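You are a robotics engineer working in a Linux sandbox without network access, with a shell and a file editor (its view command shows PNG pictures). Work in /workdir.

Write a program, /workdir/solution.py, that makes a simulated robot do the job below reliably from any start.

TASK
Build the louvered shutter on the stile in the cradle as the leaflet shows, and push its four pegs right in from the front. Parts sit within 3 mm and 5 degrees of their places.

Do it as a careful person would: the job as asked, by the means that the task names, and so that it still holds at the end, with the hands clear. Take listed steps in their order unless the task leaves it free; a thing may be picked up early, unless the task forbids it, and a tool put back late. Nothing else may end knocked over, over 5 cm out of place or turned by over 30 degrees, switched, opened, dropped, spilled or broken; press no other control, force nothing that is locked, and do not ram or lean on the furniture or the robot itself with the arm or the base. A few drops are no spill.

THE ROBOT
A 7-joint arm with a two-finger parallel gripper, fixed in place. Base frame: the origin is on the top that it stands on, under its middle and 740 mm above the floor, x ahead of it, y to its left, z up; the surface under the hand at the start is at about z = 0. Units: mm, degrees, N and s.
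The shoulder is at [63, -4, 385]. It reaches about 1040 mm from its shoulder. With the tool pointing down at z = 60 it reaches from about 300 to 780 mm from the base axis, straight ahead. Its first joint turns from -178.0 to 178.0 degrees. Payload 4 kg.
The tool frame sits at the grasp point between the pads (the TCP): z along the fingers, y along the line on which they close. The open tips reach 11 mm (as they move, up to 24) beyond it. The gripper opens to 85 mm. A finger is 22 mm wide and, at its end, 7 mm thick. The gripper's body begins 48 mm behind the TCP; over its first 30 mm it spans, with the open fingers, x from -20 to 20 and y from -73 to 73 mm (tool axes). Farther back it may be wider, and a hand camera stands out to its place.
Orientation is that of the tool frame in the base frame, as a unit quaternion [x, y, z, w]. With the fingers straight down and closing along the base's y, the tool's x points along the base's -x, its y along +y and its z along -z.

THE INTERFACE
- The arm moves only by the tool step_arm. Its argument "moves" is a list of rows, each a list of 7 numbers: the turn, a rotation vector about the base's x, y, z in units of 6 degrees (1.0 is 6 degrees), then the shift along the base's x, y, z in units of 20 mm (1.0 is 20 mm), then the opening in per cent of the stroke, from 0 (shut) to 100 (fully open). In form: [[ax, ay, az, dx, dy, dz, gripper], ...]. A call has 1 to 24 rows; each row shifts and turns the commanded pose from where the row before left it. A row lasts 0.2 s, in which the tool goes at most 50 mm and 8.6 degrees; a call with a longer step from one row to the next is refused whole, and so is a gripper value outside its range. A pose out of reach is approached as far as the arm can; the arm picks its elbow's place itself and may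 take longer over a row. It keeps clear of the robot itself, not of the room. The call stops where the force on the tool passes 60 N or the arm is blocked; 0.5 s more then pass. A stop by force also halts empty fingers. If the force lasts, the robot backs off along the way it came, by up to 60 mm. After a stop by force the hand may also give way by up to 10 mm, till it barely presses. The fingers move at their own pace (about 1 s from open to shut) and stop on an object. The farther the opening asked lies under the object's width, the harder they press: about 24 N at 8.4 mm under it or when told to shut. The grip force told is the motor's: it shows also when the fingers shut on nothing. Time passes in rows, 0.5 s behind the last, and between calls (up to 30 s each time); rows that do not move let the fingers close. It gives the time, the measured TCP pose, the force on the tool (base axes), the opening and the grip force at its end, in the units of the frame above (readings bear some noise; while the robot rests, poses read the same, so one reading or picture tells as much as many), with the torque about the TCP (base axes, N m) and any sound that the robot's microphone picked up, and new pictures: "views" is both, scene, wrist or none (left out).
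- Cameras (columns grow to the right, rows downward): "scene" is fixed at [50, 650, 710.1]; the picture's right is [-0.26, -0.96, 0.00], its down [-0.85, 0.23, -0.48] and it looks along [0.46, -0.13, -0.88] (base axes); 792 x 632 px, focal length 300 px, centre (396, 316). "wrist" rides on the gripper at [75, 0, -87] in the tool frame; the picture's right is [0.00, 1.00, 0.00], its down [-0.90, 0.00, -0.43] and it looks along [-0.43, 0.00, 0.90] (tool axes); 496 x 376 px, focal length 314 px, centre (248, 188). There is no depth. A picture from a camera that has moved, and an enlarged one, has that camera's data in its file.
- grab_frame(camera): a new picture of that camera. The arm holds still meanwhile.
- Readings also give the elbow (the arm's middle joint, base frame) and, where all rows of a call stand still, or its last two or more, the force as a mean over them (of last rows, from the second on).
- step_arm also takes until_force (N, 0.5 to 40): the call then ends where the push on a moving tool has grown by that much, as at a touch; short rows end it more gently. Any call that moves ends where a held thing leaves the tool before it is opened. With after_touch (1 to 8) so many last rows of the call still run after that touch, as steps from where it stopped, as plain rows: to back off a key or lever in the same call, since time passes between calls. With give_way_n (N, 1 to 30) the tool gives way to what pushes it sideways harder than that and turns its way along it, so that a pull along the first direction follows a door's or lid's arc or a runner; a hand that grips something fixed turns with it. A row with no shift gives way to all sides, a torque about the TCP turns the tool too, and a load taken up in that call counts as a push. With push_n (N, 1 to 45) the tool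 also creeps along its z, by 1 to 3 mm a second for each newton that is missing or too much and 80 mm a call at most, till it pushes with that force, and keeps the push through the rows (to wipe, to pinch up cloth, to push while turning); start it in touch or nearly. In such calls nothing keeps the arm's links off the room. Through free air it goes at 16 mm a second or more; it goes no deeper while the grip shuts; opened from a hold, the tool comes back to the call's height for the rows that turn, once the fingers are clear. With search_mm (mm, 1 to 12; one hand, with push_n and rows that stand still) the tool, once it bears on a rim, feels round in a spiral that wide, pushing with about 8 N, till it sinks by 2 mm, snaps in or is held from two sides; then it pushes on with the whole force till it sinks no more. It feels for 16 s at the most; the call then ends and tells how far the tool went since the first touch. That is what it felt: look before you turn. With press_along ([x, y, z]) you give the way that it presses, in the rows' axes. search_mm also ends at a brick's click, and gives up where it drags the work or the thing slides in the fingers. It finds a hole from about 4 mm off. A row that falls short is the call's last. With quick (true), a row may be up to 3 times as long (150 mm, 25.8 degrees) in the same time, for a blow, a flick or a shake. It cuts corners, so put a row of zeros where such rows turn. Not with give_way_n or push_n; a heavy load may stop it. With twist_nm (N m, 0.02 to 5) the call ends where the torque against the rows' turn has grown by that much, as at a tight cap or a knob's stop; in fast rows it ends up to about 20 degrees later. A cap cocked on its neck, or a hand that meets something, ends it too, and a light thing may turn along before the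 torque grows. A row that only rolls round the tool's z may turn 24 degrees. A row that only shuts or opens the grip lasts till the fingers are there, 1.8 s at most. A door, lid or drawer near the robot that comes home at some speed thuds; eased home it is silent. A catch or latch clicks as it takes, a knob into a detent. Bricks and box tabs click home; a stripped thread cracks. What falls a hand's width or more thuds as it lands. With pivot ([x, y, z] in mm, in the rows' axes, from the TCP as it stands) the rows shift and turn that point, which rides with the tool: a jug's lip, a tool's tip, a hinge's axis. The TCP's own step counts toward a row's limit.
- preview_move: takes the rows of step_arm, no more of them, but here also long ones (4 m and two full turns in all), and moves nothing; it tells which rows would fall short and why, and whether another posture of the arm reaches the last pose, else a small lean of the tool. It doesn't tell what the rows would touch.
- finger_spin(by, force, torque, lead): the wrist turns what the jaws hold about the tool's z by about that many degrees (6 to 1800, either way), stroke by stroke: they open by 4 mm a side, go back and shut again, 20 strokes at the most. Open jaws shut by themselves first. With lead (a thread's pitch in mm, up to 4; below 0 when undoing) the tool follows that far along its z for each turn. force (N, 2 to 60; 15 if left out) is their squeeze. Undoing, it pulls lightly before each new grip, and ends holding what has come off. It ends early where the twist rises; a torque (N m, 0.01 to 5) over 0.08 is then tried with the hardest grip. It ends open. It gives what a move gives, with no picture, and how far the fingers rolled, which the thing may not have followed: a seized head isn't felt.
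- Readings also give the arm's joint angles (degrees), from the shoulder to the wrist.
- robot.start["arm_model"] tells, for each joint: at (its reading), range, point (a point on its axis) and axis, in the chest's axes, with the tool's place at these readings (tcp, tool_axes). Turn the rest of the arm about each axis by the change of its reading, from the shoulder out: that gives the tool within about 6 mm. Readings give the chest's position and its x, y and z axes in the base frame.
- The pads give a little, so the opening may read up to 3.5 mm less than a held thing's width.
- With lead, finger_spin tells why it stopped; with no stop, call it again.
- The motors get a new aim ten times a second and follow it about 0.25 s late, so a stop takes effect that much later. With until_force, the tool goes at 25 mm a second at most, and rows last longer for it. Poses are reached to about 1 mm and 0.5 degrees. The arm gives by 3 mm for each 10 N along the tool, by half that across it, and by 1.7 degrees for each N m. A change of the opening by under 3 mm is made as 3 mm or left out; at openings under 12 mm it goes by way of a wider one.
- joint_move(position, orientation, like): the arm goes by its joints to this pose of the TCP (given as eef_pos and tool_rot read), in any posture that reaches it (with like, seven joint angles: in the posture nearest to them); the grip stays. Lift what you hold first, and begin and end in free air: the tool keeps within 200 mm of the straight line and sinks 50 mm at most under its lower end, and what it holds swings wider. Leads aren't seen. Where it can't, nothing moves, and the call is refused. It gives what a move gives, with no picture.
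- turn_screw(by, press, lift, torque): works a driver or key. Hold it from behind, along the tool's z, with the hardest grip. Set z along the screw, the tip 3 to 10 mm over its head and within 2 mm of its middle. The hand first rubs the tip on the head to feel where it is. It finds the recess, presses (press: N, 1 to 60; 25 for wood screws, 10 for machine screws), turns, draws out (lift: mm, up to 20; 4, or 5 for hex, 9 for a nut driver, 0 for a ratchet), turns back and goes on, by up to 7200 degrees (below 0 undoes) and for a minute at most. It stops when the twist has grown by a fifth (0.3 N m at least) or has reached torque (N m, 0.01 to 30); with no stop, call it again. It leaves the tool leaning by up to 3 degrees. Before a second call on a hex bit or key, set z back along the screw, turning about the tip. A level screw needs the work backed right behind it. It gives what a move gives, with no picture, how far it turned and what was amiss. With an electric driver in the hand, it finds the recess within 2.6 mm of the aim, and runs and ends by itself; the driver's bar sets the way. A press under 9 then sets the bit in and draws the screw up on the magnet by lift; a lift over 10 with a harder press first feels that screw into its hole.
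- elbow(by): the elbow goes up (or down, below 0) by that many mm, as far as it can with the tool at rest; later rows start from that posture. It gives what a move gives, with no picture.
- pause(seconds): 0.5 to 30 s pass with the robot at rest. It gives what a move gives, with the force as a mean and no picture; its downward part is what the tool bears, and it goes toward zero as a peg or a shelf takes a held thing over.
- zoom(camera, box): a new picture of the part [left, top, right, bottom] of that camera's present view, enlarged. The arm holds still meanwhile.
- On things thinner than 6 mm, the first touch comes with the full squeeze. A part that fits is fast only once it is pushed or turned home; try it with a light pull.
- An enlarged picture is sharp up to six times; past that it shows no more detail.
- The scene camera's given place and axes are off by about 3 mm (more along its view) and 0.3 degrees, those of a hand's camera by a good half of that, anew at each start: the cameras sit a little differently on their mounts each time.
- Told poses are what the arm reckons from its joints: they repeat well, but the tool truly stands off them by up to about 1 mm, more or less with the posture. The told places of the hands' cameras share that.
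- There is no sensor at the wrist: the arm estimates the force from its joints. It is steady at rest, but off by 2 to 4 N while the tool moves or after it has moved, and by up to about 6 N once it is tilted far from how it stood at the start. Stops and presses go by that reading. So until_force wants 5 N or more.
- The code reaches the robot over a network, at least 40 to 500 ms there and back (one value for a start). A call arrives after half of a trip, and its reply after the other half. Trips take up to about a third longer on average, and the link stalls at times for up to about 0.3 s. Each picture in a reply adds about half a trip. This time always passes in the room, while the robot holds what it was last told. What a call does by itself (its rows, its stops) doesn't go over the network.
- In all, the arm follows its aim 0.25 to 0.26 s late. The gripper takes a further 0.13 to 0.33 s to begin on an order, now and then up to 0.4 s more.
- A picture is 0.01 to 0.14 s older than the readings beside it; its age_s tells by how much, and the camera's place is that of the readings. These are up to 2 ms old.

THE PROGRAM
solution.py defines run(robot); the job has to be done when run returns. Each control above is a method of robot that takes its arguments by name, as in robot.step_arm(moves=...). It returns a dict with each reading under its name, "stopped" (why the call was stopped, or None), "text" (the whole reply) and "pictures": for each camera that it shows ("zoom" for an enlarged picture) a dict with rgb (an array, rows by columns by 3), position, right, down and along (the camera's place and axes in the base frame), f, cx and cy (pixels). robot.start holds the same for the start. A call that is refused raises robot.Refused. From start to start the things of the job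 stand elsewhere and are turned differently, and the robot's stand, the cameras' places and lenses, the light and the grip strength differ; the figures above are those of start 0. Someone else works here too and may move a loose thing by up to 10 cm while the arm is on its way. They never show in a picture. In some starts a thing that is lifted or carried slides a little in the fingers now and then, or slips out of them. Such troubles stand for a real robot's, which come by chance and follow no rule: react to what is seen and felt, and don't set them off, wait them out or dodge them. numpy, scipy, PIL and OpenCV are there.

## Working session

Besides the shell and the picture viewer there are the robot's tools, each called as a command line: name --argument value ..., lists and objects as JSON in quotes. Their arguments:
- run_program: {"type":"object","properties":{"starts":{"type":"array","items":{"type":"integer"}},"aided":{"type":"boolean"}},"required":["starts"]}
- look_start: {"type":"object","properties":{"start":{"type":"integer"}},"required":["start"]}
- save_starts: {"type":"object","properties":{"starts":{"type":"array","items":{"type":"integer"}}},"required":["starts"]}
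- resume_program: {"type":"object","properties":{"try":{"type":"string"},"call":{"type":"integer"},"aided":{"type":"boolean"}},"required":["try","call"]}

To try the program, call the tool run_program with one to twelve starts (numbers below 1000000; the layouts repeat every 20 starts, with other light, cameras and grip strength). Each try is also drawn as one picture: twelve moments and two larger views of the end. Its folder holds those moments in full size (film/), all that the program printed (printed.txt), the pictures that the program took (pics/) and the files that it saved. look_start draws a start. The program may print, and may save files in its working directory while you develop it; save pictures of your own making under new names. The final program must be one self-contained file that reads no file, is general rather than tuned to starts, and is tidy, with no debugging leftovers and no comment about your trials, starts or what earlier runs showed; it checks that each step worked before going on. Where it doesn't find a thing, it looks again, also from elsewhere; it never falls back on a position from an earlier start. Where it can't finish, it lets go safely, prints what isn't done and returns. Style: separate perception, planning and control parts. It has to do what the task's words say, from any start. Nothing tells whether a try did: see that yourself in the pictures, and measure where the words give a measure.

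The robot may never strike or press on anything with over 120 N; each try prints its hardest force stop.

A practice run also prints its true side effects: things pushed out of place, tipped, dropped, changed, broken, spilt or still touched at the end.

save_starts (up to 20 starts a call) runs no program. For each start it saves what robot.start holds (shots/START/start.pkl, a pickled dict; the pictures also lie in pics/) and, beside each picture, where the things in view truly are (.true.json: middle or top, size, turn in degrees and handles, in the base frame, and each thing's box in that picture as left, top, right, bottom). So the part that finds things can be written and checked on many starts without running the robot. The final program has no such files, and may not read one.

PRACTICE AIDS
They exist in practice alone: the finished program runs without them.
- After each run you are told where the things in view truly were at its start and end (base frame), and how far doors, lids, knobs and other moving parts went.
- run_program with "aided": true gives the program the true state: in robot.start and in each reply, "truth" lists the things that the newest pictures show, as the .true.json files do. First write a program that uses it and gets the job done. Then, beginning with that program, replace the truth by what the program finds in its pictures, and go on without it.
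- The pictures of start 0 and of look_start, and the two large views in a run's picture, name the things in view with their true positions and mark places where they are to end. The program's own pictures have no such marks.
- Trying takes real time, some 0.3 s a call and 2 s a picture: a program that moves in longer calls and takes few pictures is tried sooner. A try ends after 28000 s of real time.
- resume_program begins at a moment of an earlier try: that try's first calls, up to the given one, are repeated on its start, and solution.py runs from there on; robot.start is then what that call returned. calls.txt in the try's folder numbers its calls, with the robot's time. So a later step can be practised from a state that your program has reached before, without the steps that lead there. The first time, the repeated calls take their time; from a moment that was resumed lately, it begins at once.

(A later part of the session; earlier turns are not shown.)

```bash
cd /workdir && cat runs/016_start0/log.txt | cut -c1-200
```

```text
[0 0] ===== finding the parts
[1 5] travel [328. 155. 453.] err [-0.4 -0.6 -0.2] q [ 37 -15   5 114   2  61  -2]
[3 10] travel [ 318. -150.  453.] err [-0.9 -1.   0.5] q [ 10 -20  26 115  15  64 -18]
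[5 15] travel [277. 571. 453.] err [-0.6  1.1  0.8] q [ 62  28 -13  65   8  68  -5]
[7 18] travel [106. 369. 453.] err [-0.2 -0.5 -0.1] q [ 61  -6 -19 107  -3  59   4]
[9 21] travel [329. 186. 453.] err [0.2 0.2 0. ] q [ 42 -12   6 112   2  60  -2]
[11 26] travel [269. 217. 251.] err [ 0.1 -0.  -0.2] q [ 46  10   0 130   0  35   0]
[13 30] travel [228. 232. 247.] err [-0.2 -0.2 -0.3] q [  75   16    2  128   26   46 -128]
[15 36] travel [286. 177. 247.] err [-0.3  0.3  0.1] q [-19  23 -47 126  -5  42 104]
[16 36] ===== rail 1
[17 49] travel [405. 538.  74.] err [ 1.   0.1 -0.8] q [ 89  63  34  94 -12   6 -45]
[18 49] fit lying rail [-0.42 -0.05  0.  ] rv [ 0.    0.   -0.02] sup 1.00 n 132
[19 52] feel True err [ 0.7  0.1 -0.8] F [ 1.  -0.9 -2.9]
[20 55] opening 0 -> 44.8 grip 23.6
[22 62] travel [299.  38. 152.] err [ 0.9  0.4 -0.4] q [ 19  60  24  97 -17  85  16]
[23 62] fit held rail [ 1.8   0.69 -0.2 ] rv [-0.07  0.93  0.19] sup 0.89 n 82
[23 62] fit built lower stile [ 1.05 -0.34  0.17] rv [-0.   -0.   -0.01] sup 0.93 n 117
[25 68] feel True err [0.6 0.1 0.8] F [-1.4  1.3  8.1]
[26 70] opening 50.0 -> 50.4 grip 0.1
[27 72] ===== rail 2
[27 72] PRINT rail 2: no clear route
[29 78] travel [ 319. -150.  453.] err [-0.2  0.9 -0.1] q [ 13 -21  27 116  17  64 -20]
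[31 83] travel [278. 572. 453.] err [-0.3  1.7 -0.7] q [64 28 -9 65  6 68 -4]
[33 86] travel [108. 369. 453.] err [-0.   0.5 -0.4] q [ 65  -5 -16 106  -2  59   3]
[35 90] travel [330. 187. 453.] err [-0.2  1.5 -0.1] q [ 42 -12   5 112   2  60  -2]
[37 104] travel [393. 676.  72.] err [-0.2  0.2  0. ] q [71 79 -8 34 36 64 94]
[38 104] fit lying rail [-0.06  0.18  0.  ] rv [ 0.    0.   -0.04] sup 0.87 n 156
[39 108] feel True err [-0.6  1.6 -0.8] F [-1.4 -0.6 -1.9]
[40 110] opening 0 -> 45.2 grip 24.2
[43 120] travel [360. 554.  84.] err [ 1.1  1.5 -0.5] q [ 50  68   0  57 -28  64 -63]
[44 120] fit held rail [-3.2  -1.28 -0.16] rv [ 0.08 -0.13 -0.22] sup 0.97 n 139
[45 124] feel True err [ 0.2  1.6 -0.2] F [-0.6  2.1  2.6]
[46 126] opening 55.2 -> 55.2 grip 0.1
[49 134] travel [372. 549.  73.] err [-0.8  1.1 -1.5] q [ 29  85 -43  44   2  72 110]
[50 134] fit lying rail [-1.25 -0.77  0.  ] rv [ 0.    0.   -0.18] sup 1.00 n 134
[51 138] feel True err [-1.1  1.3 -1.6] F [0.  0.6 1.6]
[52 140] opening 0 -> 45.2 grip 23.7
[55 148] travel [296. 382. 167.] err [-0.7  1.6 -1.1] q [ 38  60  -4  73 -24  84 -30]
[56 148] fit held rail [-0.62  0.37 -0.33] rv [ 0.15  0.2  -0.17] sup 0.93 n 91
[56 148] fit built lower stile [ 0.96 -0.84  0.27] rv [-0.   -0.    0.06] sup 0.95 n 112
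[58 152] STOP stopped in row 5: the force on the tool changed by as much as was asked; the commanded pose now lies on the row's line, as far along as the tool got F [-1.1, -0.5, 2.0]
[59 154] STOP stopped in row 3: the force on the tool changed by as much as was asked; the commanded pose now lies on the row's line, as far along as the tool got F [-0.3, 0.8, 3.4]
[59 154] feel False err [-0.1  0.9 26.2] F [-0.3  0.8  3.4]
[62 156] fit held rail [-0.24  0.31 -0.13] rv [ 0.36 -0.06  0.18] sup 0.94 n 92
[62 156] fit built lower stile [ 0.96 -0.87  0.15] rv [ 0.   -0.    0.05] sup 0.97 n 113
[64 160] STOP stopped in row 4: the force on the tool changed by as much as was asked; the commanded pose now lies on the row's line, as far along as the tool got F [0.4, 1.4, 2.3]
[65 163] feel True err [-0.5  0.3  0.8] F [-3.1  0.8  4.4]
[66 165] opening 50.2 -> 50.4 grip 0.0
[67 166] ===== slat 1
[68 175] travel [479. 449.  75.] err [-0.1  0.   0.3] q [ 51  62   9  68 -10  51 -41]
[69 175] fit lying slat [ 1.26 -0.07 -0.  ] rv [0.   0.   0.11] sup 1.00 n 123
[70 178] feel True err [ 0.2  0.7 -0.4] F [0.1 0.5 0.2]
[71 180] opening 0 -> 32.0 grip 24.2
[73 186] travel [ 370. -216.   90.] err [0.  0.7 0.5] q [-23  42  15 121 -29  20 -17]
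[74 186] fit held slat [-1.5   1.26  0.79] rv [-0.26 -1.17 -0.01] sup 0.98 n 41
[74 186] fit lying upper stile [0.   0.52 0.  ] rv [ 0.    0.   -0.05] sup 1.00 n 28
[75 189] feel True err [-0.6  0.4  0.3] F [-0.3  0.4  0.6]
[76 191] opening 42.0 -> 41.6 grip 0.0
[79 200] travel [ 373. -233.   84.] err [-0.1  0.7 -0. ] q [-69  87 -37  56   5 100 143]
[80 200] fit lying slat [-1.39  0.1   0.  ] rv [0.   0.   0.02] sup 1.00 n 123
[81 204] feel True err [-0.5  0.7  0.1] F [-0.1  2.5 -1. ]
[82 206] opening 0 -> 32.0 grip 23.7
[84 212] travel [291.  91. 215.] err [-0.7  0.4  0. ] q [ 22  28  -9 118  10  59  -3]
[85 212] fit held slat [ 0.28 -0.32 -0.6 ] rv [ 0.06  0.25 -1.16] sup 1.00 n 70
[85 212] fit built lower stile [ 1.05 -0.22  0.3 ] rv [-0.    0.    0.14] sup 0.99 n 96
[87 216] feel True err [-0.8 -0.1 -0.1] F [-0.3  1.   2. ]
[88 218] opening 37.0 -> 37.2 grip 0.2
[89 220] ===== slat 2
[90 228] travel [353. 389.  75.] err [-0.7  0.4 -0.3] q [ 53  50   0  98   1  31 -52]
[91 228] fit lying slat [0.1  0.27 0.  ] rv [0.   0.   0.01] sup 1.00 n 70
[92 231] feel True err [-0.8  0.3 -0.3] F [0.3 0.2 2.5]
[93 233] opening 0 -> 32.0 grip 23.9
[95 240] travel [ 370. -217.   90.] err [0.  0.7 0.4] q [-56  47 -30 119  51  28  88]
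[96 240] fit held slat [ 1.51  1.4  -0.17] rv [ 0.04  0.39 -0.24] sup 1.00 n 49
[96 240] fit lying upper stile [-0.15  0.17  0.  ] rv [0.   0.   0.01] sup 1.00 n 66
[97 244] feel True err [-1.1 -0.5 -0.3] F [ 0.2 -0.3 -0.3]
[98 245] opening 42.0 -> 41.6 grip 0.1
[100 250] travel [ 369. -218.   84.] err [-0.9 -0.5  0.6] q [-72  89 -46  60  13  98 137]
[101 250] fit lying slat [-0.58  0.08  0.  ] rv [0.   0.   0.02] sup 1.00 n 123
[102 253] feel True err [-1.4 -0.9 -0.8] F [-0.9  0.4 -1.1]
[103 255] opening 0 -> 32.0 grip 23.5
[105 262] travel [293. 114. 200.] err [-1.2 -0.8 -1.1] q [ 14  33 -20 116  13  59  -8]
[106 262] fit held slat [ 1.02  1.82 -0.62] rv [0.25 0.09 0.37] sup 1.00 n 70
[106 262] fit built lower stile [ 1.21 -0.14  0.57] rv [-0.   -0.    0.13] sup 0.97 n 67
[108 266] feel True err [-1.8 -0.8  0.6] F [-0.4 -0.5  6.9]
[109 268] opening 37.0 -> 36.8 grip 0.0
[110 270] ===== slat 3
[111 277] travel [351. 334.  75.] err [-1.4 -0.4 -0.8] q [ 46  48  -5 107   9  26 -54]
[112 277] fit lying slat [0.07 0.26 0.  ] rv [ 0.  0. -0.] sup 1.00 n 75
[113 281] feel False err [-2.  -1.2 -1. ] F [-0.2 -0.7  0.7]
[113 281] PRINT slat 3: something is in the way of the fingers at the slat
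[115 287] travel [ 319. -150.  453.] err [0.8 0.6 0.5] q [-18 -17   9 115   4  62  -5]
[117 293] travel [278. 572. 453.] err [0.6 0.7 0.2] q [ 53  30 -29  65  18  68 -11]
[119 296] travel [108. 369. 453.] err [1.2 0.3 0.6] q [ 44  -6 -32 106  -7  59   8]
[121 299] travel [330. 187. 453.] err [ 0.8 -0.1  0.8] q [ 23 -12  -8 112  -4  60   5]
[123 306] travel [221.  19. 448.] err [0.8 0.5 0.7] q [ 11 -26   3 117   1  83  -2]
[125 310] travel [393.   9. 453.] err [0.2 0.8 0.2] q [  9 -12   6 112   2  60  -2]
[127 314] travel [388. 428. 453.] err [ 1.1 -0.   0.8] q [ 40  18 -18  81   7  62  -5]
[129 317] travel [138. 589. 453.] err [0.3 0.2 0.5] q [ 67  27 -27  69  15  67 -10]
[131 321] travel [124. 171. 453.] err [ 0.6 -0.4  0.7] q [ 38 -28   1 120 -18  81  71]
[133 338] travel [351. 334.  75.] err [ 0.5 -0.2  0.6] q [ 52  47   5 108  -8  25 -38]
[134 338] fit lying slat [0.19 0.26 0.  ] rv [0.   0.   0.03] sup 1.00 n 75
[135 342] feel True err [0.7 0.1 0.8] F [-0.5  0.9 -0.8]
[136 343] opening 0 -> 32.0 grip 23.7
[138 349] travel [ 368. -206.   90.] err [ 0.2 -0.5  0.4] q [-52  45 -26 120  47  25  90]
[139 349] fit held slat [2.   1.13 0.5 ] rv [ 0.05  0.15 -0.26] sup 1.00 n 52
[139 349] fit lying upper stile [-0.01  0.27  0.  ] rv [ 0.  0. -0.] sup 0.94 n 85
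[140 352] feel True err [0.6 0.1 0.7] F [-0.5 -1.   0.2]
[141 354] opening 42.0 -> 41.6 grip 0.0
[143 360] travel [ 371. -217.   84.] err [ 1.  -0.1  0.4] q [-71  88 -43  60  10  98 138]
[144 360] fit lying slat [-1.16  0.17  0.  ] rv [0.   0.   0.01] sup 1.00 n 123
[145 363] feel True err [ 0.2  0.1 -0.3] F [-1.6  0.2  0.7]
[146 365] opening 0 -> 32.0 grip 24.0
[148 372] travel [294. 143. 200.] err [0.4 0.3 0.4] q [ 21  34 -16 112  10  60  -8]
[149 372] fit held slat [ 0.65  0.57 -0.93] rv [-0.17  0.1  -0.47] sup 1.00 n 70
[149 372] fit built lower stile [ 1.47 -0.18  0.76] rv [ 0.   -0.    0.18] sup 0.89 n 67
[151 376] feel True err [ 0.7 -0.4  0.3] F [-1.3 -0.9  3.5]
[152 378] opening 37.0 -> 36.8 grip 0.1
[153 380] ===== slat 4
[154 387] travel [430. 207.  75.] err [ 0.7  0.2 -1. ] q [ 28  47  -2 111   3  22 -36]
[155 387] fit lying slat [ 0.23 -0.46  0.  ] rv [0.   0.   0.11] sup 1.00 n 123
[156 390] feel True err [ 0.7  0.2 -0.2] F [ 0.4 -1.7 -0.8]
[157 392] opening 0 -> 32.0 grip 24.0
[159 396] travel [ 365. -187.   89.] err [ 0.2 -0.   0.5] q [-28  41   5 124 -12  15 -36]
[160 396] fit held slat [-0.76  0.67  0.04] rv [ 0.05 -0.21  0.19] sup 0.97 n 58
[160 396] fit lying upper stile [0.59 0.42 0.  ] rv [ 0.    0.   -0.11] sup 0.98 n 54
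[161 399] feel True err [ 0.8 -0.2 -0.2] F [-1.  -1.1  1.1]
[162 400] opening 42.0 -> 41.6 grip 0.1
[165 410] travel [ 371. -218.   84.] err [ 1.   0.6 -0.1] q [-73  91 -51  59  17  99 133]
[166 410] fit lying slat [ 1.57 -0.41  0.  ] rv [ 0.    0.   -0.57] sup 0.83 n 102
[167 413] feel True err [ 0.9  0.2 -0.5] F [-0.9 -0.1 -1.1]
[168 415] opening 0 -> 32.0 grip 24.2
[171 423] travel [294. 172. 200.] err [ 0.2 -0.3 -0.4] q [ 17  37 -26 109  14  63 -17]
[172 423] fit held slat [-2.89  1.06 -0.69] rv [-0.13  0.35 -0.33] sup 1.00 n 68
[172 423] fit built lower stile [ 1.22 -0.35  0.53] rv [-0.    0.    0.17] sup 0.87 n 65
[174 428] feel True err [0.7 0.3 0.6] F [-1.2 -1.2  7.1]
[175 430] opening 37.0 -> 36.8 grip 0.1
[176 432] ===== slat 5
[177 439] travel [482.  95.  75.] err [ 0.6  1.1 -0.6] q [  7  48  -8 110  14  24 -26]
[178 439] fit lying slat [ 1.39 -0.43  0.  ] rv [0.   0.   0.12] sup 1.00 n 103
[179 442] feel True err [ 0.4  0.9 -0.3] F [-1.4 -0.4  1.8]
[180 444] opening 0 -> 32.0 grip 24.2
[182 448] travel [ 370. -216.   89.] err [-0.2  0.8 -0.3] q [-33  42   3 121  -6  17 -39]
[183 448] fit held slat [-1.93  0.75  0.32] rv [-0.25 -0.54  0.03] sup 0.93 n 39
[183 448] fit lying upper stile [0.   0.29 0.  ] rv [ 0.    0.   -0.11] sup 1.00 n 27
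[184 451] feel True err [ 0.4  1.2 -0. ] F [ 1.5 -1.3  0.4]
[185 453] opening 42.0 -> 41.6 grip 0.0
[188 462] travel [ 371. -216.   84.] err [ 0.4  1.  -0.4] q [-74  92 -55  60  19  99 131]
[189 462] fit lying slat [-0.85  0.46  0.  ] rv [ 0.    0.   -0.03] sup 1.00 n 123
[190 466] feel True err [ 0.2  1.4 -0.3] F [-2.   1.7 -0.1]
[191 468] opening 0 -> 32.0 grip 23.9
[194 477] travel [294. 201. 198.] err [ 0.5  0.2 -1.1] q [ 19  40 -29 106  14  64 -21]
[195 477] fit held slat [ 0.23  0.39 -0.33] rv [-0.45  0.11 -0.72] sup 0.94 n 66
[195 477] fit built lower stile [ 1.1  -0.39  0.48] rv [-0.   -0.    0.18] sup 0.97 n 92
[197 481] feel True err [1.3 0.5 0.7] F [-0.9  2.   8.3]
[198 483] opening 37.0 -> 36.8 grip 0.0
[199 485] ===== slat 6
[200 492] travel [491. -25.  75.] err [ 1.2  0.5 -0.4] q [-11  48 -10 109  17  24 -14]
[201 492] fit lying slat [ 1.43 -0.66  0.  ] rv [0.   0.   0.14] sup 1.00 n 103
[202 495] feel True err [ 0.5  1.5 -0.8] F [-1.5  0.8  0. ]
[203 497] opening 0 -> 32.0 grip 23.8
[205 502] travel [ 370. -217.   89.] err [-0.4  0.4 -1.3] q [-33  42   3 121  -6  17 -39]
[206 502] fit held slat [-1.97  0.22  0.54] rv [ 0.17 -0.31 -0.  ] sup 0.95 n 38
[206 502] fit lying upper stile [ 0.    0.   44.64] rv [ -0.   -12.68  -0.  ] sup 0.00 n 0
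[206 502] PRINT slat 6: the upper stile is not where it was
[208 507] travel [ 319. -150.  453.] err [0.5 0.7 0.3] q [-27 -16   2 115   1  62  -1]
[210 512] travel [278. 572. 453.] err [0.6 1.2 0.6] q [ 51  31 -35  64  22  70 -14]
[212 515] travel [108. 369. 453.] err [0.5 0.2 0.6] q [ 41  -6 -36 106  -6  59   7]
[214 519] travel [330. 187. 453.] err [0.9 1.4 0.1] q [ 20 -12 -11 111  -4  60   5]
[218 532] travel [215. -21. 448.] err [2.  0.9 1.2] q [ -4 -25   0 117   2  84 -19]
[220 535] travel [393.   9. 453.] err [0.3 0.5 0.2] q [  4 -11   2 111   1  60  -1]
[222 539] travel [388. 428. 453.] err [0.1 0.7 0.6] q [ 37  19 -22  80   9  63  -7]
[224 542] travel [138. 589. 453.] err [1.3 0.2 0.8] q [ 65  28 -30  68  17  68 -11]
[226 547] travel [124. 171. 453.] err [1.6 0.6 0.2] q [ 34 -28  -1 120 -19  81  73]
[228 560] travel [ 222. -241.   89.] err [ 1.9  0.8 -0.2] q [-50  39   8 137 -50   6  27]
[229 560] fit held slat [-4.47  0.59  5.31] rv [-0.06 -3.57 -0.13] sup 1.00 n 38
[229 560] fit lying upper stile [0.   0.04 0.  ] rv [ 0.    0.   -0.02] sup 0.98 n 51
[230 564] feel True err [1.6 0.9 0.6] F [ 0.8 -0.4  2.8]
[231 565] opening 42.0 -> 41.6 grip 0.0
[234 576] travel [ 224. -243.   84.] err [ 1.7  0.2 -0. ] q [-80  79 -24  74   6  93 157]
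[235 576] fit lying slat [1.12 0.35 0.  ] rv [0.   0.   0.16] sup 0.82 n 101
[236 579] feel False err [ 2.7  0.7 -0. ] F [-2.3 -1.8 -0.4]
[236 579] PRINT slat 6: something is in the way of the fingers at the slat
[238 586] travel [ 319. -150.  453.] err [-0.6 -0.2  0.1] q [-26 -16   3 115   1  62  -1]
[240 592] travel [278. 572. 453.] err [-0.3 -0.8 -0.2] q [ 50  31 -36  65  23  70 -14]
[242 595] travel [108. 369. 453.] err [-0.4 -1.  -0.3] q [ 41  -7 -36 106  -6  59   8]
[244 598] travel [330. 187. 453.] err [-0.6 -0.7 -0. ] q [ 20 -12 -11 111  -4  61   5]
[246 606] travel [221.  19. 448.] err [-0.3 -0.1  0.2] q [  8 -26   2 117   0  83   0]
[248 608] travel [393.   9. 453.] err [-0.3 -0.7  0.3] q [  6 -11   4 111   1  61  -1]
[250 612] travel [388. 428. 453.] err [-0.4  0.5  0.3] q [ 39  18 -20  80   9  63  -6]
[252 615] travel [138. 589. 453.] err [-1.2 -0.3 -0.5] q [ 66  27 -28  69  16  67 -11]
[254 619] travel [124. 171. 453.] err [-0.5 -1.2  0.1] q [ 36 -28   0 120 -19  81  72]
[256 631] travel [ 224. -245.   84.] err [ 0.1 -0.2 -0.2] q [-76  78 -16  74   1  93 163]
[257 631] fit lying slat [ 0.17 -0.41  0.  ] rv [ 0.    0.   -0.04] sup 1.00 n 123
[258 634] feel True err [-1.1 -1.  -0.4] F [ 0.2 -0.8 -0.4]
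[259 636] opening 0 -> 32.0 grip 23.7
[262 647] travel [294. 230. 201.] err [-0.4 -0.7 -0.4] q [ 42  37   1 103  -4  65  -4]
[263 647] fit held slat [-0.08  0.96 -0.03] rv [ 0.22 -0.48 -0.11] sup 1.00 n 70
[263 647] fit built lower stile [ 1.25 -0.46  0.4 ] rv [ 0.   -0.    0.16] sup 0.87 n 72
[265 651] feel True err [-0.4 -1.1  0.4] F [-0.2 -0.4  5.7]
[266 654] opening 37.0 -> 36.8 grip 0.0
[267 656] ===== slat 7
[268 661] travel [480.  30.  75.] err [-1.3 -1.2 -1.8] q [  8  46   6 112 -11  22   7]
[269 661] fit lying slat [ 0.97 -0.63  0.  ] rv [0.   0.   0.11] sup 1.00 n 123
[270 664] feel True err [-0.4 -1.1 -1.5] F [0.5 0.3 1.2]
[271 666] opening 0 -> 32.0 grip 24.3
[273 670] travel [ 370. -216.   88.] err [-0.3 -1.  -1.4] q [-22  43  18 121 -36  21 -10]
[274 670] fit held slat [-1.18  0.97  0.31] rv [-0.06 -0.39 -0.14] sup 0.97 n 39
[274 670] fit lying upper stile [ 0.    0.   44.53] rv [  0.   -12.68   0.  ] sup 0.00 n 0
[274 670] PRINT slat 7: the upper stile is not where it was
[276 676] travel [ 319. -150.  453.] err [ 0.4 -0.4 -1. ] q [-11 -17  13 115   7  62  -8]
[278 681] travel [278. 572. 453.] err [-0.7  0.8 -0.5] q [ 54  30 -28  65  17  68 -10]
[280 684] travel [108. 369. 453.] err [ 0.4 -0.3 -0.5] q [ 46  -6 -31 106  -5  59   6]
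[282 687] travel [330. 187. 453.] err [ 0.4 -1.1 -0. ] q [ 25 -12  -7 111  -3  61   4]
[285 696] travel [206.  56. 448.] err [2.2 2.4 1.3] q [ 25 -26   3 117   0  84  15]
[287 700] travel [393.   9. 453.] err [-0.1  0.  -0.3] q [ 12 -12   8 111   3  60  -3]
[289 703] travel [388. 428. 453.] err [-0.7  1.3 -0.8] q [ 43  18 -13  81   5  62  -4]
[291 706] travel [138. 589. 453.] err [-0.6  0.2 -0.2] q [ 69  26 -23  69  13  66  -9]
[293 710] travel [124. 171. 453.] err [-1.2  0.2  0.4] q [ 40 -29   1 121 -18  80  70]
[295 722] travel [ 223. -241.   88.] err [-0.9  0.9 -0.4] q [-49  39   9 137 -50   7  27]
[296 722] fit held slat [-1.89 -0.43 -3.38] rv [ 0.06  3.4  -0.07] sup 1.00 n 43
[296 722] fit lying upper stile [ 0.    0.   74.07] rv [ 0.    0.29 -0.  ] sup 0.00 n 0
[296 722] PRINT slat 7: the upper stile is not where it was
[298 728] travel [ 319. -150.  453.] err [ 0.5 -0.8  0.2] q [-14 -17  11 115   6  62  -7]
[300 734] travel [278. 572. 453.] err [1.6 0.1 0.2] q [ 53  30 -30  65  18  68 -11]
[302 738] travel [108. 369. 453.] err [ 0.8 -0.2 -0.3] q [ 44  -6 -33 106  -6  59   7]
[304 741] travel [330. 187. 453.] err [ 0.9 -0.9  0.7] q [ 22 -12  -9 111  -4  60   5]
[307 749] travel [206.  56. 448.] err [2.8 1.9 1.9] q [ 21 -26   2 117  -1  84  17]
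[309 752] travel [393.   9. 453.] err [ 0.5  0.4 -0.6] q [  9 -11   6 111   2  60  -2]
[311 757] travel [388. 428. 453.] err [ 1.1 -0.8  1. ] q [ 42  18 -15  81   6  62  -5]
[313 760] travel [138. 589. 453.] err [ 1.3 -0.8  0.7] q [ 68  26 -25  69  14  66  -9]
[315 764] travel [124. 171. 453.] err [ 1.5 -1.   0.3] q [ 39 -28   2 120 -18  80  70]
[317 777] travel [ 223. -240.   88.] err [ 0.9 -0.  -0.1] q [-41  41  22 134 -58  18  37]
[318 777] fit held slat [-3.52  0.56 -5.87] rv [-0.33  5.89  0.29] sup 1.00 n 54
[318 777] fit lying upper stile [ 0.    0.   71.81] rv [ 0.   -0.29  0.  ] sup 0.00 n 0
[318 777] PRINT slat 7: the upper stile is not where it was
[320 782] travel [ 319. -150.  453.] err [ 0.6 -0.5 -0.3] q [ -4 -18  17 115   9  62 -12]
[322 789] travel [278. 572. 453.] err [ 0.6 -1.1  1. ] q [ 57  29 -21  65  12  68  -8]
[324 792] travel [108. 369. 453.] err [ 1.2 -1.1  0.8] q [ 52  -6 -26 106  -4  59   5]
[326 796] travel [330. 187. 453.] err [-0.6  0.3 -0.3] q [ 30 -12  -4 112  -1  60   1]
[330 808] travel [215. -21. 448.] err [ 2.3 -0.1  1.5] q [  9 -26   7 117   5  84 -26]
[332 812] travel [393.   9. 453.] err [ 0.3 -0.4  0.6] q [ 16 -12  12 111   4  60  -4]
[334 816] travel [388. 428. 453.] err [-0.1 -0.2  0.4] q [46 17 -8 81  3 62 -3]
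[336 819] travel [138. 589. 453.] err [-0.5 -0.4 -0.1] q [ 71  26 -19  69  11  66  -7]
[338 824] travel [124. 171. 453.] err [-0.2  0.3  0.2] q [ 44 -28   3 120 -17  80  67]
[340 837] travel [ 223. -239.   88.] err [0.  0.5 0.3] q [-33  45  36 129 -55  33  34]
[341 837] fit held slat [-3.5  -0.75  9.15] rv [ 0.18 -7.71  0.06] sup 1.00 n 41
[341 837] fit lying upper stile [0.   0.42 0.  ] rv [ 0.    0.   -0.04] sup 1.00 n 73
[342 841] feel True err [0.4 0.6 0.6] F [ 0.1 -0.9  0.6]
[343 842] opening 42.0 -> 41.6 grip 0.1
[346 852] travel [ 223. -244.   84.] err [-0.1  0.1  0.2] q [-77  78 -18  74   2  93 161]
[347 852] fit lying slat [1.09 0.77 0.  ] rv [ 0.    0.   -0.12] sup 0.83 n 102
[348 855] feel True err [ 0.4 -0.4 -0.4] F [-0.6 -0.3 -1.4]
[349 857] opening 0 -> 32.0 grip 23.6
[352 866] travel [293. 259. 200.] err [ 0.2  0.2 -0.2] q [ 36  40 -13  98   3  67 -15]
[353 866] fit held slat [-2.1   0.61 -0.03] rv [-0.27 -0.12 -0.51] sup 0.87 n 59
[353 866] fit built lower stile [ 1.36 -0.45  0.72] rv [0.   0.   0.13] sup 0.95 n 72
[355 871] feel True err [ 0.3 -0.2  0.1] F [0.7 0.1 4.9]
[356 872] opening 37.0 -> 36.8 grip 0.1
[357 874] ===== slat 8
[358 878] travel [427. 146.  75.] err [ 0.3 -0.6 -0.5] q [ 22  45   0 117   0  18 -22]
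[359 878] fit lying slat [ 0.39 -0.41  0.  ] rv [0.   0.   0.04] sup 1.00 n 123
[360 882] feel True err [ 0.7 -0.4 -0.4] F [ 0.9 -0.3  2.3]
[361 884] opening 0 -> 32.0 grip 23.8
[363 888] travel [ 365. -187.   89.] err [ 0.5 -1.5 -1. ] q [-26  41   8 124 -20  16 -28]
[364 888] fit held slat [-0.34  0.6   0.17] rv [-0.09  0.64  0.04] sup 1.00 n 59
[364 888] fit lying upper stile [0.64 0.28 0.  ] rv [0.   0.   0.01] sup 0.98 n 56
[365 891] feel True err [ 0.8 -0.8 -0.4] F [0.3 1.4 1. ]
[366 892] opening 42.0 -> 41.6 grip 0.1
[369 902] travel [ 371. -218.   84.] err [ 0.6 -1.2 -1.4] q [-72  89 -44  60  11  98 138]
[370 902] fit lying slat [1.05 0.44 0.  ] rv [ 0.    0.   -0.14] sup 0.84 n 103
[371 905] feel True err [ 0.7 -0.8 -1.3] F [1.1 0.4 0. ]
[372 907] opening 0 -> 32.0 grip 23.7
[374 914] travel [293. 288. 201.] err [ 0.4 -0.6 -1.5] q [ 38  42 -14  94   3  70 -17]
[375 914] fit held slat [-2.88  0.52 -0.53] rv [ 0.12 -0.34 -0.39] sup 0.94 n 64
[375 914] fit built lower stile [ 1.16 -0.6   0.77] rv [0.   0.   0.12] sup 0.93 n 71
[377 918] feel True err [ 0.3 -0.5  0.6] F [-0.1 -0.5  8.4]
[378 920] opening 37.0 -> 36.8 grip 0.1
[379 922] ===== slat 9
[380 927] travel [427. -90.  75.] err [ 1.2 -0.1 -1.4] q [-15  44  -2 120   6  16  11]
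[381 927] fit lying slat [ 0.83 -0.77  0.  ] rv [0.   0.   0.12] sup 1.00 n 123
[382 932] feel True err [ 1.3 -0.4 -1.2] F [ 0.  -0.6  0.6]
[383 933] opening 0 -> 32.0 grip 23.9
[385 938] travel [ 365. -188.   88.] err [ 0.9 -0.4 -1.8] q [-24  42  10 124 -25  16 -24]
[386 938] fit held slat [-1.06  0.48  0.5 ] rv [ 0.13  0.59 -0.11] sup 0.98 n 59
[386 938] fit lying upper stile [ 0.   0.  44.5] rv [  0.   -12.68   0.  ] sup 0.00 n 0
[386 938] PRINT slat 9: the upper stile is not where it was
[388 942] travel [ 319. -150.  453.] err [-0.5 -0.1 -0.1] q [-17 -17   9 115   5  62  -6]
[390 948] travel [278. 572. 453.] err [ 0.4 -0.1 -0. ] q [ 51  31 -34  65  21  69 -14]
[392 951] travel [108. 369. 453.] err [0.8 0.3 0.3] q [ 41  -6 -37 106  -6  60   6]
[394 954] travel [330. 187. 453.] err [ 0.4 -0.5 -0.1] q [ 20 -12 -12 111  -4  61   4]
[396 962] travel [221.  19. 448.] err [-0.  -0.1  0.7] q [  8 -25   1 117   1  84  -1]
[398 964] travel [393.   9. 453.] err [0.8 0.1 0.2] q [  6 -11   3 111   1  60  -1]
[400 969] travel [388. 428. 453.] err [ 0.5 -0.2 -0.2] q [ 38  18 -20  80   9  63  -7]
[402 972] travel [138. 589. 453.] err [ 0.6 -0.3 -0.3] q [ 66  28 -29  69  17  68 -11]
[404 977] travel [124. 171. 453.] err [ 0.8  0.  -0. ] q [ 35 -28   0 120 -19  81  72]
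[406 990] travel [ 218. -214.   87.] err [-0.1  0.3  0.4] q [-49  39   7 140 -74   5  48]
[407 990] fit held slat [-0.67 -0.88 -0.51] rv [ 0.01 -0.46  0.25] sup 1.00 n 59
[407 990] fit lying upper stile [0.   0.61 0.  ] rv [ 0.    0.   -0.06] sup 0.99 n 75
[408 993] feel True err [0.6 0.4 0.7] F [-0.5 -0.7  0.1]
[409 994] opening 42.0 -> 41.6 grip 0.2
[412 1003] travel [ 226. -260.   84.] err [ 0.7 -0.2  1.2] q [-79  79 -21  70   4  96 159]
[413 1003] fit lying slat [-0.43  1.7   0.  ] rv [ 0.    0.   -0.22] sup 1.00 n 123
[414 1006] feel True err [1.1 0.4 0.7] F [0.  1.1 0.9]
[415 1008] opening 0 -> 32.0 grip 24.0
[418 1017] travel [294. 318. 216.] err [1.  0.7 0.3] q [ 47  42  -4  88  -4  75 -13]
[419 1017] fit held slat [-0.55  0.43  0.06] rv [-0.25 -0.46 -0.19] sup 1.00 n 70
[419 1017] fit built lower stile [ 1.08 -0.47  0.39] rv [-0.   -0.    0.13] sup 0.97 n 87
[421 1021] feel True err [1.2 0.5 0.1] F [-1.2 -0.5  1.4]
[422 1022] opening 37.0 -> 37.2 grip 0.1
[423 1025] ===== slat 10
[423 1025] PRINT slat 10: no clear route
[425 1032] travel [ 319. -150.  453.] err [0.9 1.4 0.4] q [  2 -19  21 115  12  63 -15]
[427 1037] travel [278. 572. 453.] err [0.7 2.  0.7] q [ 57  29 -22  64  14  68  -9]
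[429 1040] travel [108. 369. 453.] err [0.6 1.2 0.9] q [ 53  -6 -26 106  -4  59   5]
[431 1044] travel [330. 187. 453.] err [0.2 2.2 0.8] q [ 34 -12   0 111   0  61   0]
[433 1052] travel [221.  19. 448.] err [0.8 0.8 0.7] q [ 22 -26   8 117   4  84  -9]
[435 1055] travel [393.   9. 453.] err [0.3 1.5 0.9] q [ 20 -12  14 111   5  61  -6]
[437 1060] travel [388. 428. 453.] err [1.8 0.7 1. ] q [46 17 -8 81  3 62 -2]
[439 1063] travel [138. 589. 453.] err [0.6 0.2 0.8] q [ 72  26 -19  69  11  67  -7]
[441 1067] travel [124. 171. 453.] err [0.5 1.1 1.1] q [ 44 -28   3 120 -17  80  67]
[442 1067] PRINT slat 10: no clear route
[444 1081] travel [ 319. -150.  453.] err [ 0.1 -0.3  0.2] q [-10 -18  14 115   7  62  -8]
[446 1086] travel [278. 572. 453.] err [0.1 0.8 0.5] q [ 54  30 -27  64  17  69 -10]
[448 1089] travel [108. 369. 453.] err [ 0.7  0.1 -0.2] q [ 47  -6 -31 106  -5  59   6]
[450 1093] travel [330. 187. 453.] err [ 0.3  1.1 -0.4] q [ 25 -12  -7 112  -3  60   3]
[452 1101] travel [221.  19. 448.] err [ 0.7  0.1 -0.3] q [ 15 -25   4 117   2  83  -4]
[454 1104] travel [393.   9. 453.] err [1.  0.  0.6] q [ 13 -11   9 111   3  61  -3]
[456 1108] travel [388. 428. 453.] err [ 0.2  0.5 -0.1] q [ 42  18 -14  81   6  62  -5]
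[458 1112] travel [138. 589. 453.] err [ 1.4 -0.4 -0. ] q [ 69  26 -22  69  12  67  -8]
[460 1116] travel [124. 171. 453.] err [ 1.3 -0.6 -0. ] q [ 39 -28   2 120 -18  80  70]
[461 1116] PRINT slat 10: no clear route
[463 1130] travel [ 319. -150.  453.] err [-0.6  0.6  0. ] q [-14 -17  11 115   5  62  -7]
[465 1136] travel [278. 572. 453.] err [-0.8  0.9 -0.4] q [ 53  30 -30  64  19  69 -12]
[467 1139] travel [108. 369. 453.] err [-0.9  0.6  0.1] q [ 44  -6 -34 106  -5  59   6]
[469 1142] travel [330. 187. 453.] err [-0.8  0.5 -0.1] q [ 23 -12  -9 112  -4  60   4]
[471 1148] travel [221.  19. 448.] err [-0.3  1.3  0.7] q [ 11 -26   2 117   1  83  -2]
[473 1151] travel [393.   9. 453.] err [-0.1  0.6  0.5] q [  9 -11   6 111   2  61  -2]
[475 1155] travel [388. 428. 453.] err [0.3 0.8 0.5] q [ 40  18 -18  80   8  62  -6]
[477 1158] travel [138. 589. 453.] err [0.2 1.2 0.2] q [ 67  27 -27  68  16  68 -10]
[479 1162] travel [124. 171. 453.] err [ 0.6  0.3 -0.3] q [ 38 -28   1 121 -18  80  71]
[480 1162] PRINT slat 10: no clear route
[480 1162] PRINT FAILED at slat 10
[480 1162] PRINT calls 480 time 1162.0
```

```bash
cd /workdir && cat runs/016_start1/log.txt | cut -c1-220; cat dev/env.py dev/dbg.py dev/feas.py
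```

```text
[0 0] ===== finding the parts
[2 7] travel [328. 155. 453.] err [ 0.4  0.1 -0.2] q [ 32 -15   2 114   0  61   0]
[4 12] travel [ 117. -260.  453.] err [-0.6  0.   0.3] q [-17 -30  30 118  26  72 -36]
[6 18] travel [600. 275. 453.] err [ 0.5 -0.2  0.2] q [25 26 -3 67  2 66 -1]
[8 21] travel [337. 252. 453.] err [1.2 0.5 0.8] q [ 30  -5 -11 106  -2  59   2]
[10 23] travel [361. -34. 453.] err [ 1.  -0.1  0.3] q [  7 -16  10 114   4  62  -5]
[12 28] travel [342.  33. 251.] err [ 0.9  0.5 -0.2] q [ 12   8   6 133  -2  34   2]
[14 31] travel [320.  71. 247.] err [0.9 1.2 0.7] q [  65   15   34  131   16   43 -117]
[16 36] travel [329.  -9. 247.] err [0.7 0.9 0.1] q [-28  14  -5 130 -25  45 129]
[17 36] ===== rail 1
[18 51] travel [714. 268.  72.] err [0.5 0.9 0.7] q [ 70  93  71  65 -27  40 -77]
[19 51] fit lying rail [0.1  0.08 0.  ] rv [ 0.    0.   -0.38] sup 0.96 n 176
[20 54] STOP stopped in row 8: the arm was blocked (forearm on something outside); the commanded pose is now the measured one F [-1.4, 1.2, 1.6]
[21 58] STOP stopped in row 9: the arm was blocked (forearm on something outside); the commanded pose is now the measured one F [-2.0, 0.2, 0.8]
[22 60] STOP stopped in row 9: the force on the tool changed by as much as was asked; the commanded pose now lies on the row's line, as far along as the tool got F [-1.5, -0.2, 0.4]
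[22 60] feel False err [ 6.8 15.3 29. ] F [-1.5 -0.2  0.4]
[22 60] PRINT rail 1: something is in the way of the fingers at the rail
[51 136] PRINT rail 1: no rail is to be seen
[54 148] travel [ 120. -261.  453.] err [-0.3 -0.1  0.4] q [-27 -27  27 118  21  69 -29]
[56 154] travel [602. 275. 453.] err [0.4 0.2 0.2] q [22 27 -9 66  6 68 -4]
[58 156] travel [339. 252. 453.] err [ 0.  -0.5  0. ] q [ 25  -5 -15 106  -2  59   2]
[60 158] travel [365. -34. 453.] err [-0.  -1.  -0.1] q [  3 -16   7 114   3  61  -3]
[62 171] travel [715. 267.  72.] err [ 1.1 -0.9  1.1] q [  54   78   25   64   45   45 -120]
[63 171] fit lying rail [-0.4  -0.29  0.  ] rv [ 0.    0.   -0.22] sup 0.77 n 141
[64 175] feel True err [ 1.  -0.   1.2] F [-1.1 -0.6  0. ]
[65 177] opening 0 -> 44.9 grip 38.7
[66 178] STOP stopped in row 2: the held thing left the tool; the commanded pose is now the measured one F [-2.5, -0.7, -1.7]
[66 178] PRINT rail 1: the rail slipped out of the fingers
[69 188] travel [ 120. -261.  453.] err [ 1.1 -0.8 -0.4] q [-21 -28  29 118  24  70 -33]
[71 193] travel [602. 275. 453.] err [-0.  -1.  -0.3] q [24 27 -4 67  2 66 -1]
[73 196] travel [339. 252. 453.] err [ 0.5  0.  -1.3] q [ 29  -5 -12 106  -2  59   2]
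[75 199] travel [365. -34. 453.] err [ 0.3 -0.5 -0.8] q [  6 -16   9 114   4  61  -5]
[77 209] travel [712. 271.  72.] err [-0.   0.3 -1.4] q [  56   78   27   66   46   42 -121]
[78 209] fit lying rail [-0.08 -0.31  0.  ] rv [ 0.   0.  -0.2] sup 0.93 n 172
[79 212] feel True err [ 0.7 -0.4 -0.5] F [0.3 1.3 0.8]
[80 214] opening 0 -> 44.9 grip 39.0
[82 221] travel [ 236. -113.  195.] err [ 0.2  0.5 -0.3] q [-42  36  -5 118  -2  62  -6]
[83 221] fit held rail [ 0.34 -0.31 -0.55] rv [ 0.01 -0.15 -0.08] sup 0.96 n 108
[83 221] fit built lower stile [ 1.38 -0.01  0.13] rv [ 0.   -0.    0.02] sup 0.96 n 109
[85 226] feel True err [0.1 0.3 1. ] F [-0.2  0.6  3.2]
[86 228] opening 50.0 -> 49.9 grip 0.1
[87 229] ===== rail 2
[88 234] travel [664. 198.  72.] err [ 0.3  0.2 -0.7] q [  57   77   32   71   32   47 -122]
[89 234] fit lying rail [-0.07 -0.14  0.  ] rv [ 0.    0.   -0.08] sup 0.96 n 176
[90 238] feel True err [ 0.1 -0.2 -0.7] F [1.1 0.9 0.4]
[91 240] opening 0 -> 44.9 grip 38.6
[93 247] travel [479. 131. 195.] err [0.1 0.5 0.3] q [ -3  49  -7  84 -21  73 -36]
[94 247] fit held rail [ 1.25 -0.11 -1.82] rv [0.02 2.04 0.2 ] sup 0.87 n 98
[94 247] fit built lower stile [1.16 0.23 0.07] rv [ 0.   -0.   -0.06] sup 0.97 n 100
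[96 252] feel True err [0.2 0.2 0.6] F [-1.  -0.9  3.6]
[97 253] opening 50.0 -> 49.9 grip 0.1
[98 255] ===== slat 1
[99 262] travel [574. -41.  75.] err [ 0.2  0.6 -1.4] q [ -1  53   7  92 -10  36 -36]
[100 262] fit lying slat [ 1.45 -0.61 -0.  ] rv [0.   0.   0.07] sup 0.85 n 105
[101 265] feel True err [-0.4  0.5 -1.6] F [-1.5 -0.9 -0.5]
[102 266] opening 0 -> 32.0 grip 40.0
[104 272] travel [  61. -424.   88.] err [-0.5  1.  -0.6] q [-78  46  18 112 -29  27 -25]
[105 272] fit held slat [-1.32  0.14 -3.13] rv [-0.07  4.39  0.1 ] sup 1.00 n 52
[105 272] fit lying upper stile [ 0.    0.   43.42] rv [ 0.   12.41 -0.  ] sup 0.00 n 0
[105 272] PRINT slat 1: the upper stile is not where it was
[107 277] travel [ 120. -261.  453.] err [ 0.3  0.4 -0.9] q [-104  -22  -15  117  -11   65   15]
[109 282] travel [602. 275. 453.] err [ 0.8  0.2 -1. ] q [  0  35 -53  65  35  73 -21]
[111 285] travel [339. 252. 453.] err [ 0.1  0.2 -0.3] q [  4  -6 -33 106  -5  59   6]
[113 288] travel [365. -34. 453.] err [ 0.4 -1.  -0.5] q [-15 -15  -6 114  -3  61   4]
[116 297] travel [186. -21. 448.] err [ 2.  -0.2 -0.2] q [ -9 -30   2 119   0  86  14]
[118 300] travel [ 283. -202.  453.] err [ 0.2 -0.2 -0.9] q [-16 -18  18 115   9  62 -11]
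[120 303] travel [577.  95. 453.] err [ 0.4 -0.2 -0.7] q [ 8 15 -2 83  1 62  0]
[122 307] travel [515. 387. 453.] err [ 1.  -1.1 -0.7] q [ 33  26 -13  68   7  66  -4]
[124 311] travel [188. 131. 453.] err [0.5 0.6 0.1] q [ 46 -30 -13 120   8  76 -49]
[125 311] PRINT slat 1: a pose is out of reach
[127 322] travel [ 120. -261.  453.] err [-0.6 -0.  -0. ] q [  8 -38  35 118  37  83 -55]
[129 328] travel [602. 275. 453.] err [ 0.4 -1.1  0.6] q [36 27 16 67 -9 68  6]
[131 331] travel [339. 252. 453.] err [ 0.6 -0.2 -0.6] q [ 47  -5   5 106   1  59  -1]
[133 333] travel [365. -34. 453.] err [-0.8 -0.3 -0.3] q [ 29 -18  24 115  13  63 -15]
[134 333] PRINT slat 1: a pose is out of reach
[136 343] travel [ 120. -261.  453.] err [ 1.1 -0.2  0.1] q [ -6 -32  33 118  31  76 -44]
[138 347] travel [602. 275. 453.] err [1.2 0.9 0.3] q [30 27  5 66 -2 68  2]
[140 350] travel [339. 252. 453.] err [ 0.9 -0.1 -0.5] q [ 38  -5  -4 106   0  59   0]
[142 352] travel [365. -34. 453.] err [ 0.6 -0.5  0. ] q [ 17 -16  17 114   8  62  -9]
[143 352] PRINT slat 1: a pose is out of reach
[143 352] PRINT FAILED at slat 1
[143 352] PRINT calls 143 time 352.2
import glob,sys,time
for f in sorted(glob.glob('/workdir/src/*.py'))+['/workdir/dev/dbg.py']: exec(compile(open(f).read(),f,'exec'))
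import json
def truth(s):
    out={}
    for f in sorted(glob.glob(f'/workdir/shots/{s}/pics/*.true.json')):
        T=json.load(open(f))
        for t in (T if isinstance(T,list) else T['things']): out[(t['name'],tuple(t['centre']))]=t
    return list(out.values())
def start(s): return pickle.load(open(f'/workdir/shots/{s}/start.pkl','rb'))
def load_pic(path):
    d=json.load(open(path[:-4]+'.json')); d={k:(np.array(v) if isinstance(v,list) else v) for k,v in d.items()}
    d['rgb']=np.array(Image.open(path).convert('RGB')); return d
CAM=Pose([75,0,-87],np.column_stack([EY,[-cos(25.5),0,-sin(25.5)],[-sin(25.5),0,cos(25.5)]]))
def wview(path,opening=85,mount=Pose()):
    d=load_pic(path); told=View(d).told
    return View(d,mount,hand_solid(opening).at(told@CAM.inverse()))
def survey(s):
    d=sorted(glob.glob(f'/workdir/runs/01[345]_start{s}'))[-1]
    mp,mR,sp,sR,T=pickle.load(open(d+'/log.pkl','rb')); m=Pose(mp,mR)
    return [wview(f,mount=m) for f in sorted(glob.glob(d+'/pics/*wrist.png'))[1:]],Pose(sp,sR),T+[t for t in truth(s) if 'slat' in t['name']]
KINDS={k.name:k for k in (UPPER_STILE,RAIL,SLAT,PEG,LOWER_STILE)}
def layout(s):
    d=pickle.load(open('/workdir/tmp/layouts.pkl','rb'))[s]
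    return Pose(*d['st']),Pose(*d['lf']),[Part(KINDS[n],Pose(p,R)) for n,p,R in d['parts']]
import pickle, os, time
from PIL import Image
np.set_printoptions(precision=2, suppress=True, linewidth=170)
def fit_image(fit, scale=1):
    ims=[]
    for m,c in zip(fit.matches, getattr(fit,'close',[None]*19)):
        im=cv2.resize(m.view.rgb.astype(np.uint8),None,fx=scale,fy=scale,interpolation=cv2.INTER_CUBIC)
        if len(m.found):
            px=m.view.project(fit.pose(m.outline.points))
            for i,(p,f) in enumerate(zip(px,m.found)):
                ok=c is None or c[i]
                cv2.circle(im,tuple(np.round((f*scale-0.5)*16).astype(int)),16,(0,255,0) if ok else (255,0,0),-1,cv2.LINE_AA,4)
                if not ok: cv2.circle(im,tuple(np.round((p*scale-0.5)*16).astype(int)),12,(0,0,255),-1,cv2.LINE_AA,4)
        ims.append(im)
    return np.hstack(ims)
def draw_fit(fit, name, scale=1): Image.fromarray(fit_image(fit,scale)).save(name+'.png')
def show(v,name): Image.fromarray(v.rgb.astype(np.uint8)).save(name+'.png')
def pp(P,ref=None):
    R=P.R if ref is None else ref.R.T@P.R
    p=P.p if ref is None else ref.local(P.p)
    return f'{np.round(p,2)} rv {np.round(rotvec_of(R),2)}'
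exec(open('/workdir/dev/env.py').read())
def setup(s):
    st,lf,P=layout(s); w=World(); w.stile=st; w.loose=P; w.built=[Part(LOWER_STILE,st)]
    w.fixtures['cradle']=CRADLE.at(st); w.fixtures['leaflet']=LEAFLET.at(lf); w.mark_table()
    pl=Planner(Kinematics(start(s)),w); return w,pl,Handling(pl)
def gd(g): return 'p%s z%s'%(np.round(g.pose.p).astype(int),np.round(g.pose.z,1))
def do(w,h,kind,grips,seats,lead,label):
    t0=time.time()
    G=h.usable(grips,seats,lead) if lead is not None else grips
    if not G: print('  ',label,'NO USABLE GRIP'); return
    P=h.picks(w.all_of(kind),G) if kind is not SLAT else []
    msg=''
    if not P or P[0].cost>4:
        try:
            first,rest=h.transfer(w.all_of(kind),G)
        except Setback as e: print('  ',label,'FAIL',e); return
        msg='via %s c%.1f rest %s'%(gd(first.grip),first.cost,pp(rest,w.stile))
        first.part.pose=rest; P=h.picks([first.part],G)
    p=P[0]; w.loose.remove(p.part)
    cs=[h.seat_cost(p.grip.pose,p.grip.opening,x,lead if lead is not None else EZ*30) for x in seats]
    w.built.append(Part(kind,seats[int(np.argmin(cs))]))
    if kind is not SLAT or p.cost>2.5 or first.cost>2.5 or min(cs)>2.5: print('  ',label,gd(p.grip),'c%.1f'%p.cost,'seat',np.round(cs,1),msg,'t%.1f'%(time.time()-t0))
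if __name__=='__main__':
  for s in map(int,sys.argv[1:]):
    w,pl,h=setup(s); st=w.stile; print(s,pp(st))
    for m in (0,1): do(w,h,RAIL,RAIL_GRIPS,rail_seats(st,m),EZ*45,'rail%d'%m)
    for i in range(10): do(w,h,SLAT,[h.slat_grip(i)],[slat_seat(st,i)],None,'slat%d'%i)
    do(w,h,UPPER_STILE,STILE_GRIPS,stile_seats(st),EZ*45,'stile')
    for up in (0,1):
        for m in (0,1): do(w,h,PEG,PEG_GRIPS,[peg_seat(stile_seats(st)[0] if up else st,m,up).shifted(-st.y*10)],-st.y*35,'peg%d%d'%(up,m))
```

```bash
cd /workdir && ls runs/016_start1 | head -80; sed -n 15,56p runs/016_start1/calls.txt | cut -c1-260; grep -l joint_move dev/*.py runs/*/calls.txt; grep -l "elbow" runs/*/calls.txt
```

```text
calls.txt
ck_rail1.pkl
ck_rail2.pkl
ck_slat1.pkl
f019_lying_rail.jpg
f063_lying_rail.jpg
f078_lying_rail.jpg
f083_built_lower.jpg
f083_held_rail.jpg
f089_lying_rail.jpg
f094_built_lower.jpg
f094_held_rail.jpg
f100_lying_slat.jpg
f105_held_slat.jpg
f105_lying_upper.jpg
film
film.png
log.txt
pics
printed.txt
solution.py
15 30.9 s grab_frame
16 36.3 s step_arm
17 36.5 s grab_frame
18 50.8 s step_arm
19 50.9 s grab_frame
20 54.1 s step_arm
21 57.7 s step_arm
22 60.5 s step_arm
23 61.6 s step_arm
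24 67.5 s step_arm
25 69.4 s step_arm
26 72.0 s step_arm
27 73.6 s step_arm
28 79.3 s step_arm
29 81.0 s step_arm
30 82.6 s step_arm
31 85.5 s step_arm
32 87.8 s step_arm
33 89.3 s step_arm
34 92.4 s step_arm
35 95.5 s step_arm
36 97.1 s step_arm
37 104.0 s step_arm
38 105.5 s step_arm
39 107.4 s step_arm
40 109.8 s step_arm
41 111.5 s step_arm
42 113.8 s step_arm
43 117.5 s step_arm
44 119.7 s step_arm
45 122.0 s step_arm
46 125.1 s step_arm
47 127.3 s step_arm
48 129.6 s step_arm
49 132.6 s step_arm
50 134.1 s step_arm
51 135.6 s step_arm
52 141.6 s step_arm
53 147.2 s step_arm
54 148.5 s step_arm
55 148.7 s grab_frame
56 153.5 s step_arm
dev/lib0.py
runs/009_start0/calls.txt
runs/010_start7/calls.txt
runs/011_start1/calls.txt
runs/011_start12/calls.txt
runs/011_start17/calls.txt
runs/011_start19/calls.txt
runs/011_start3/calls.txt
runs/011_start9/calls.txt
```

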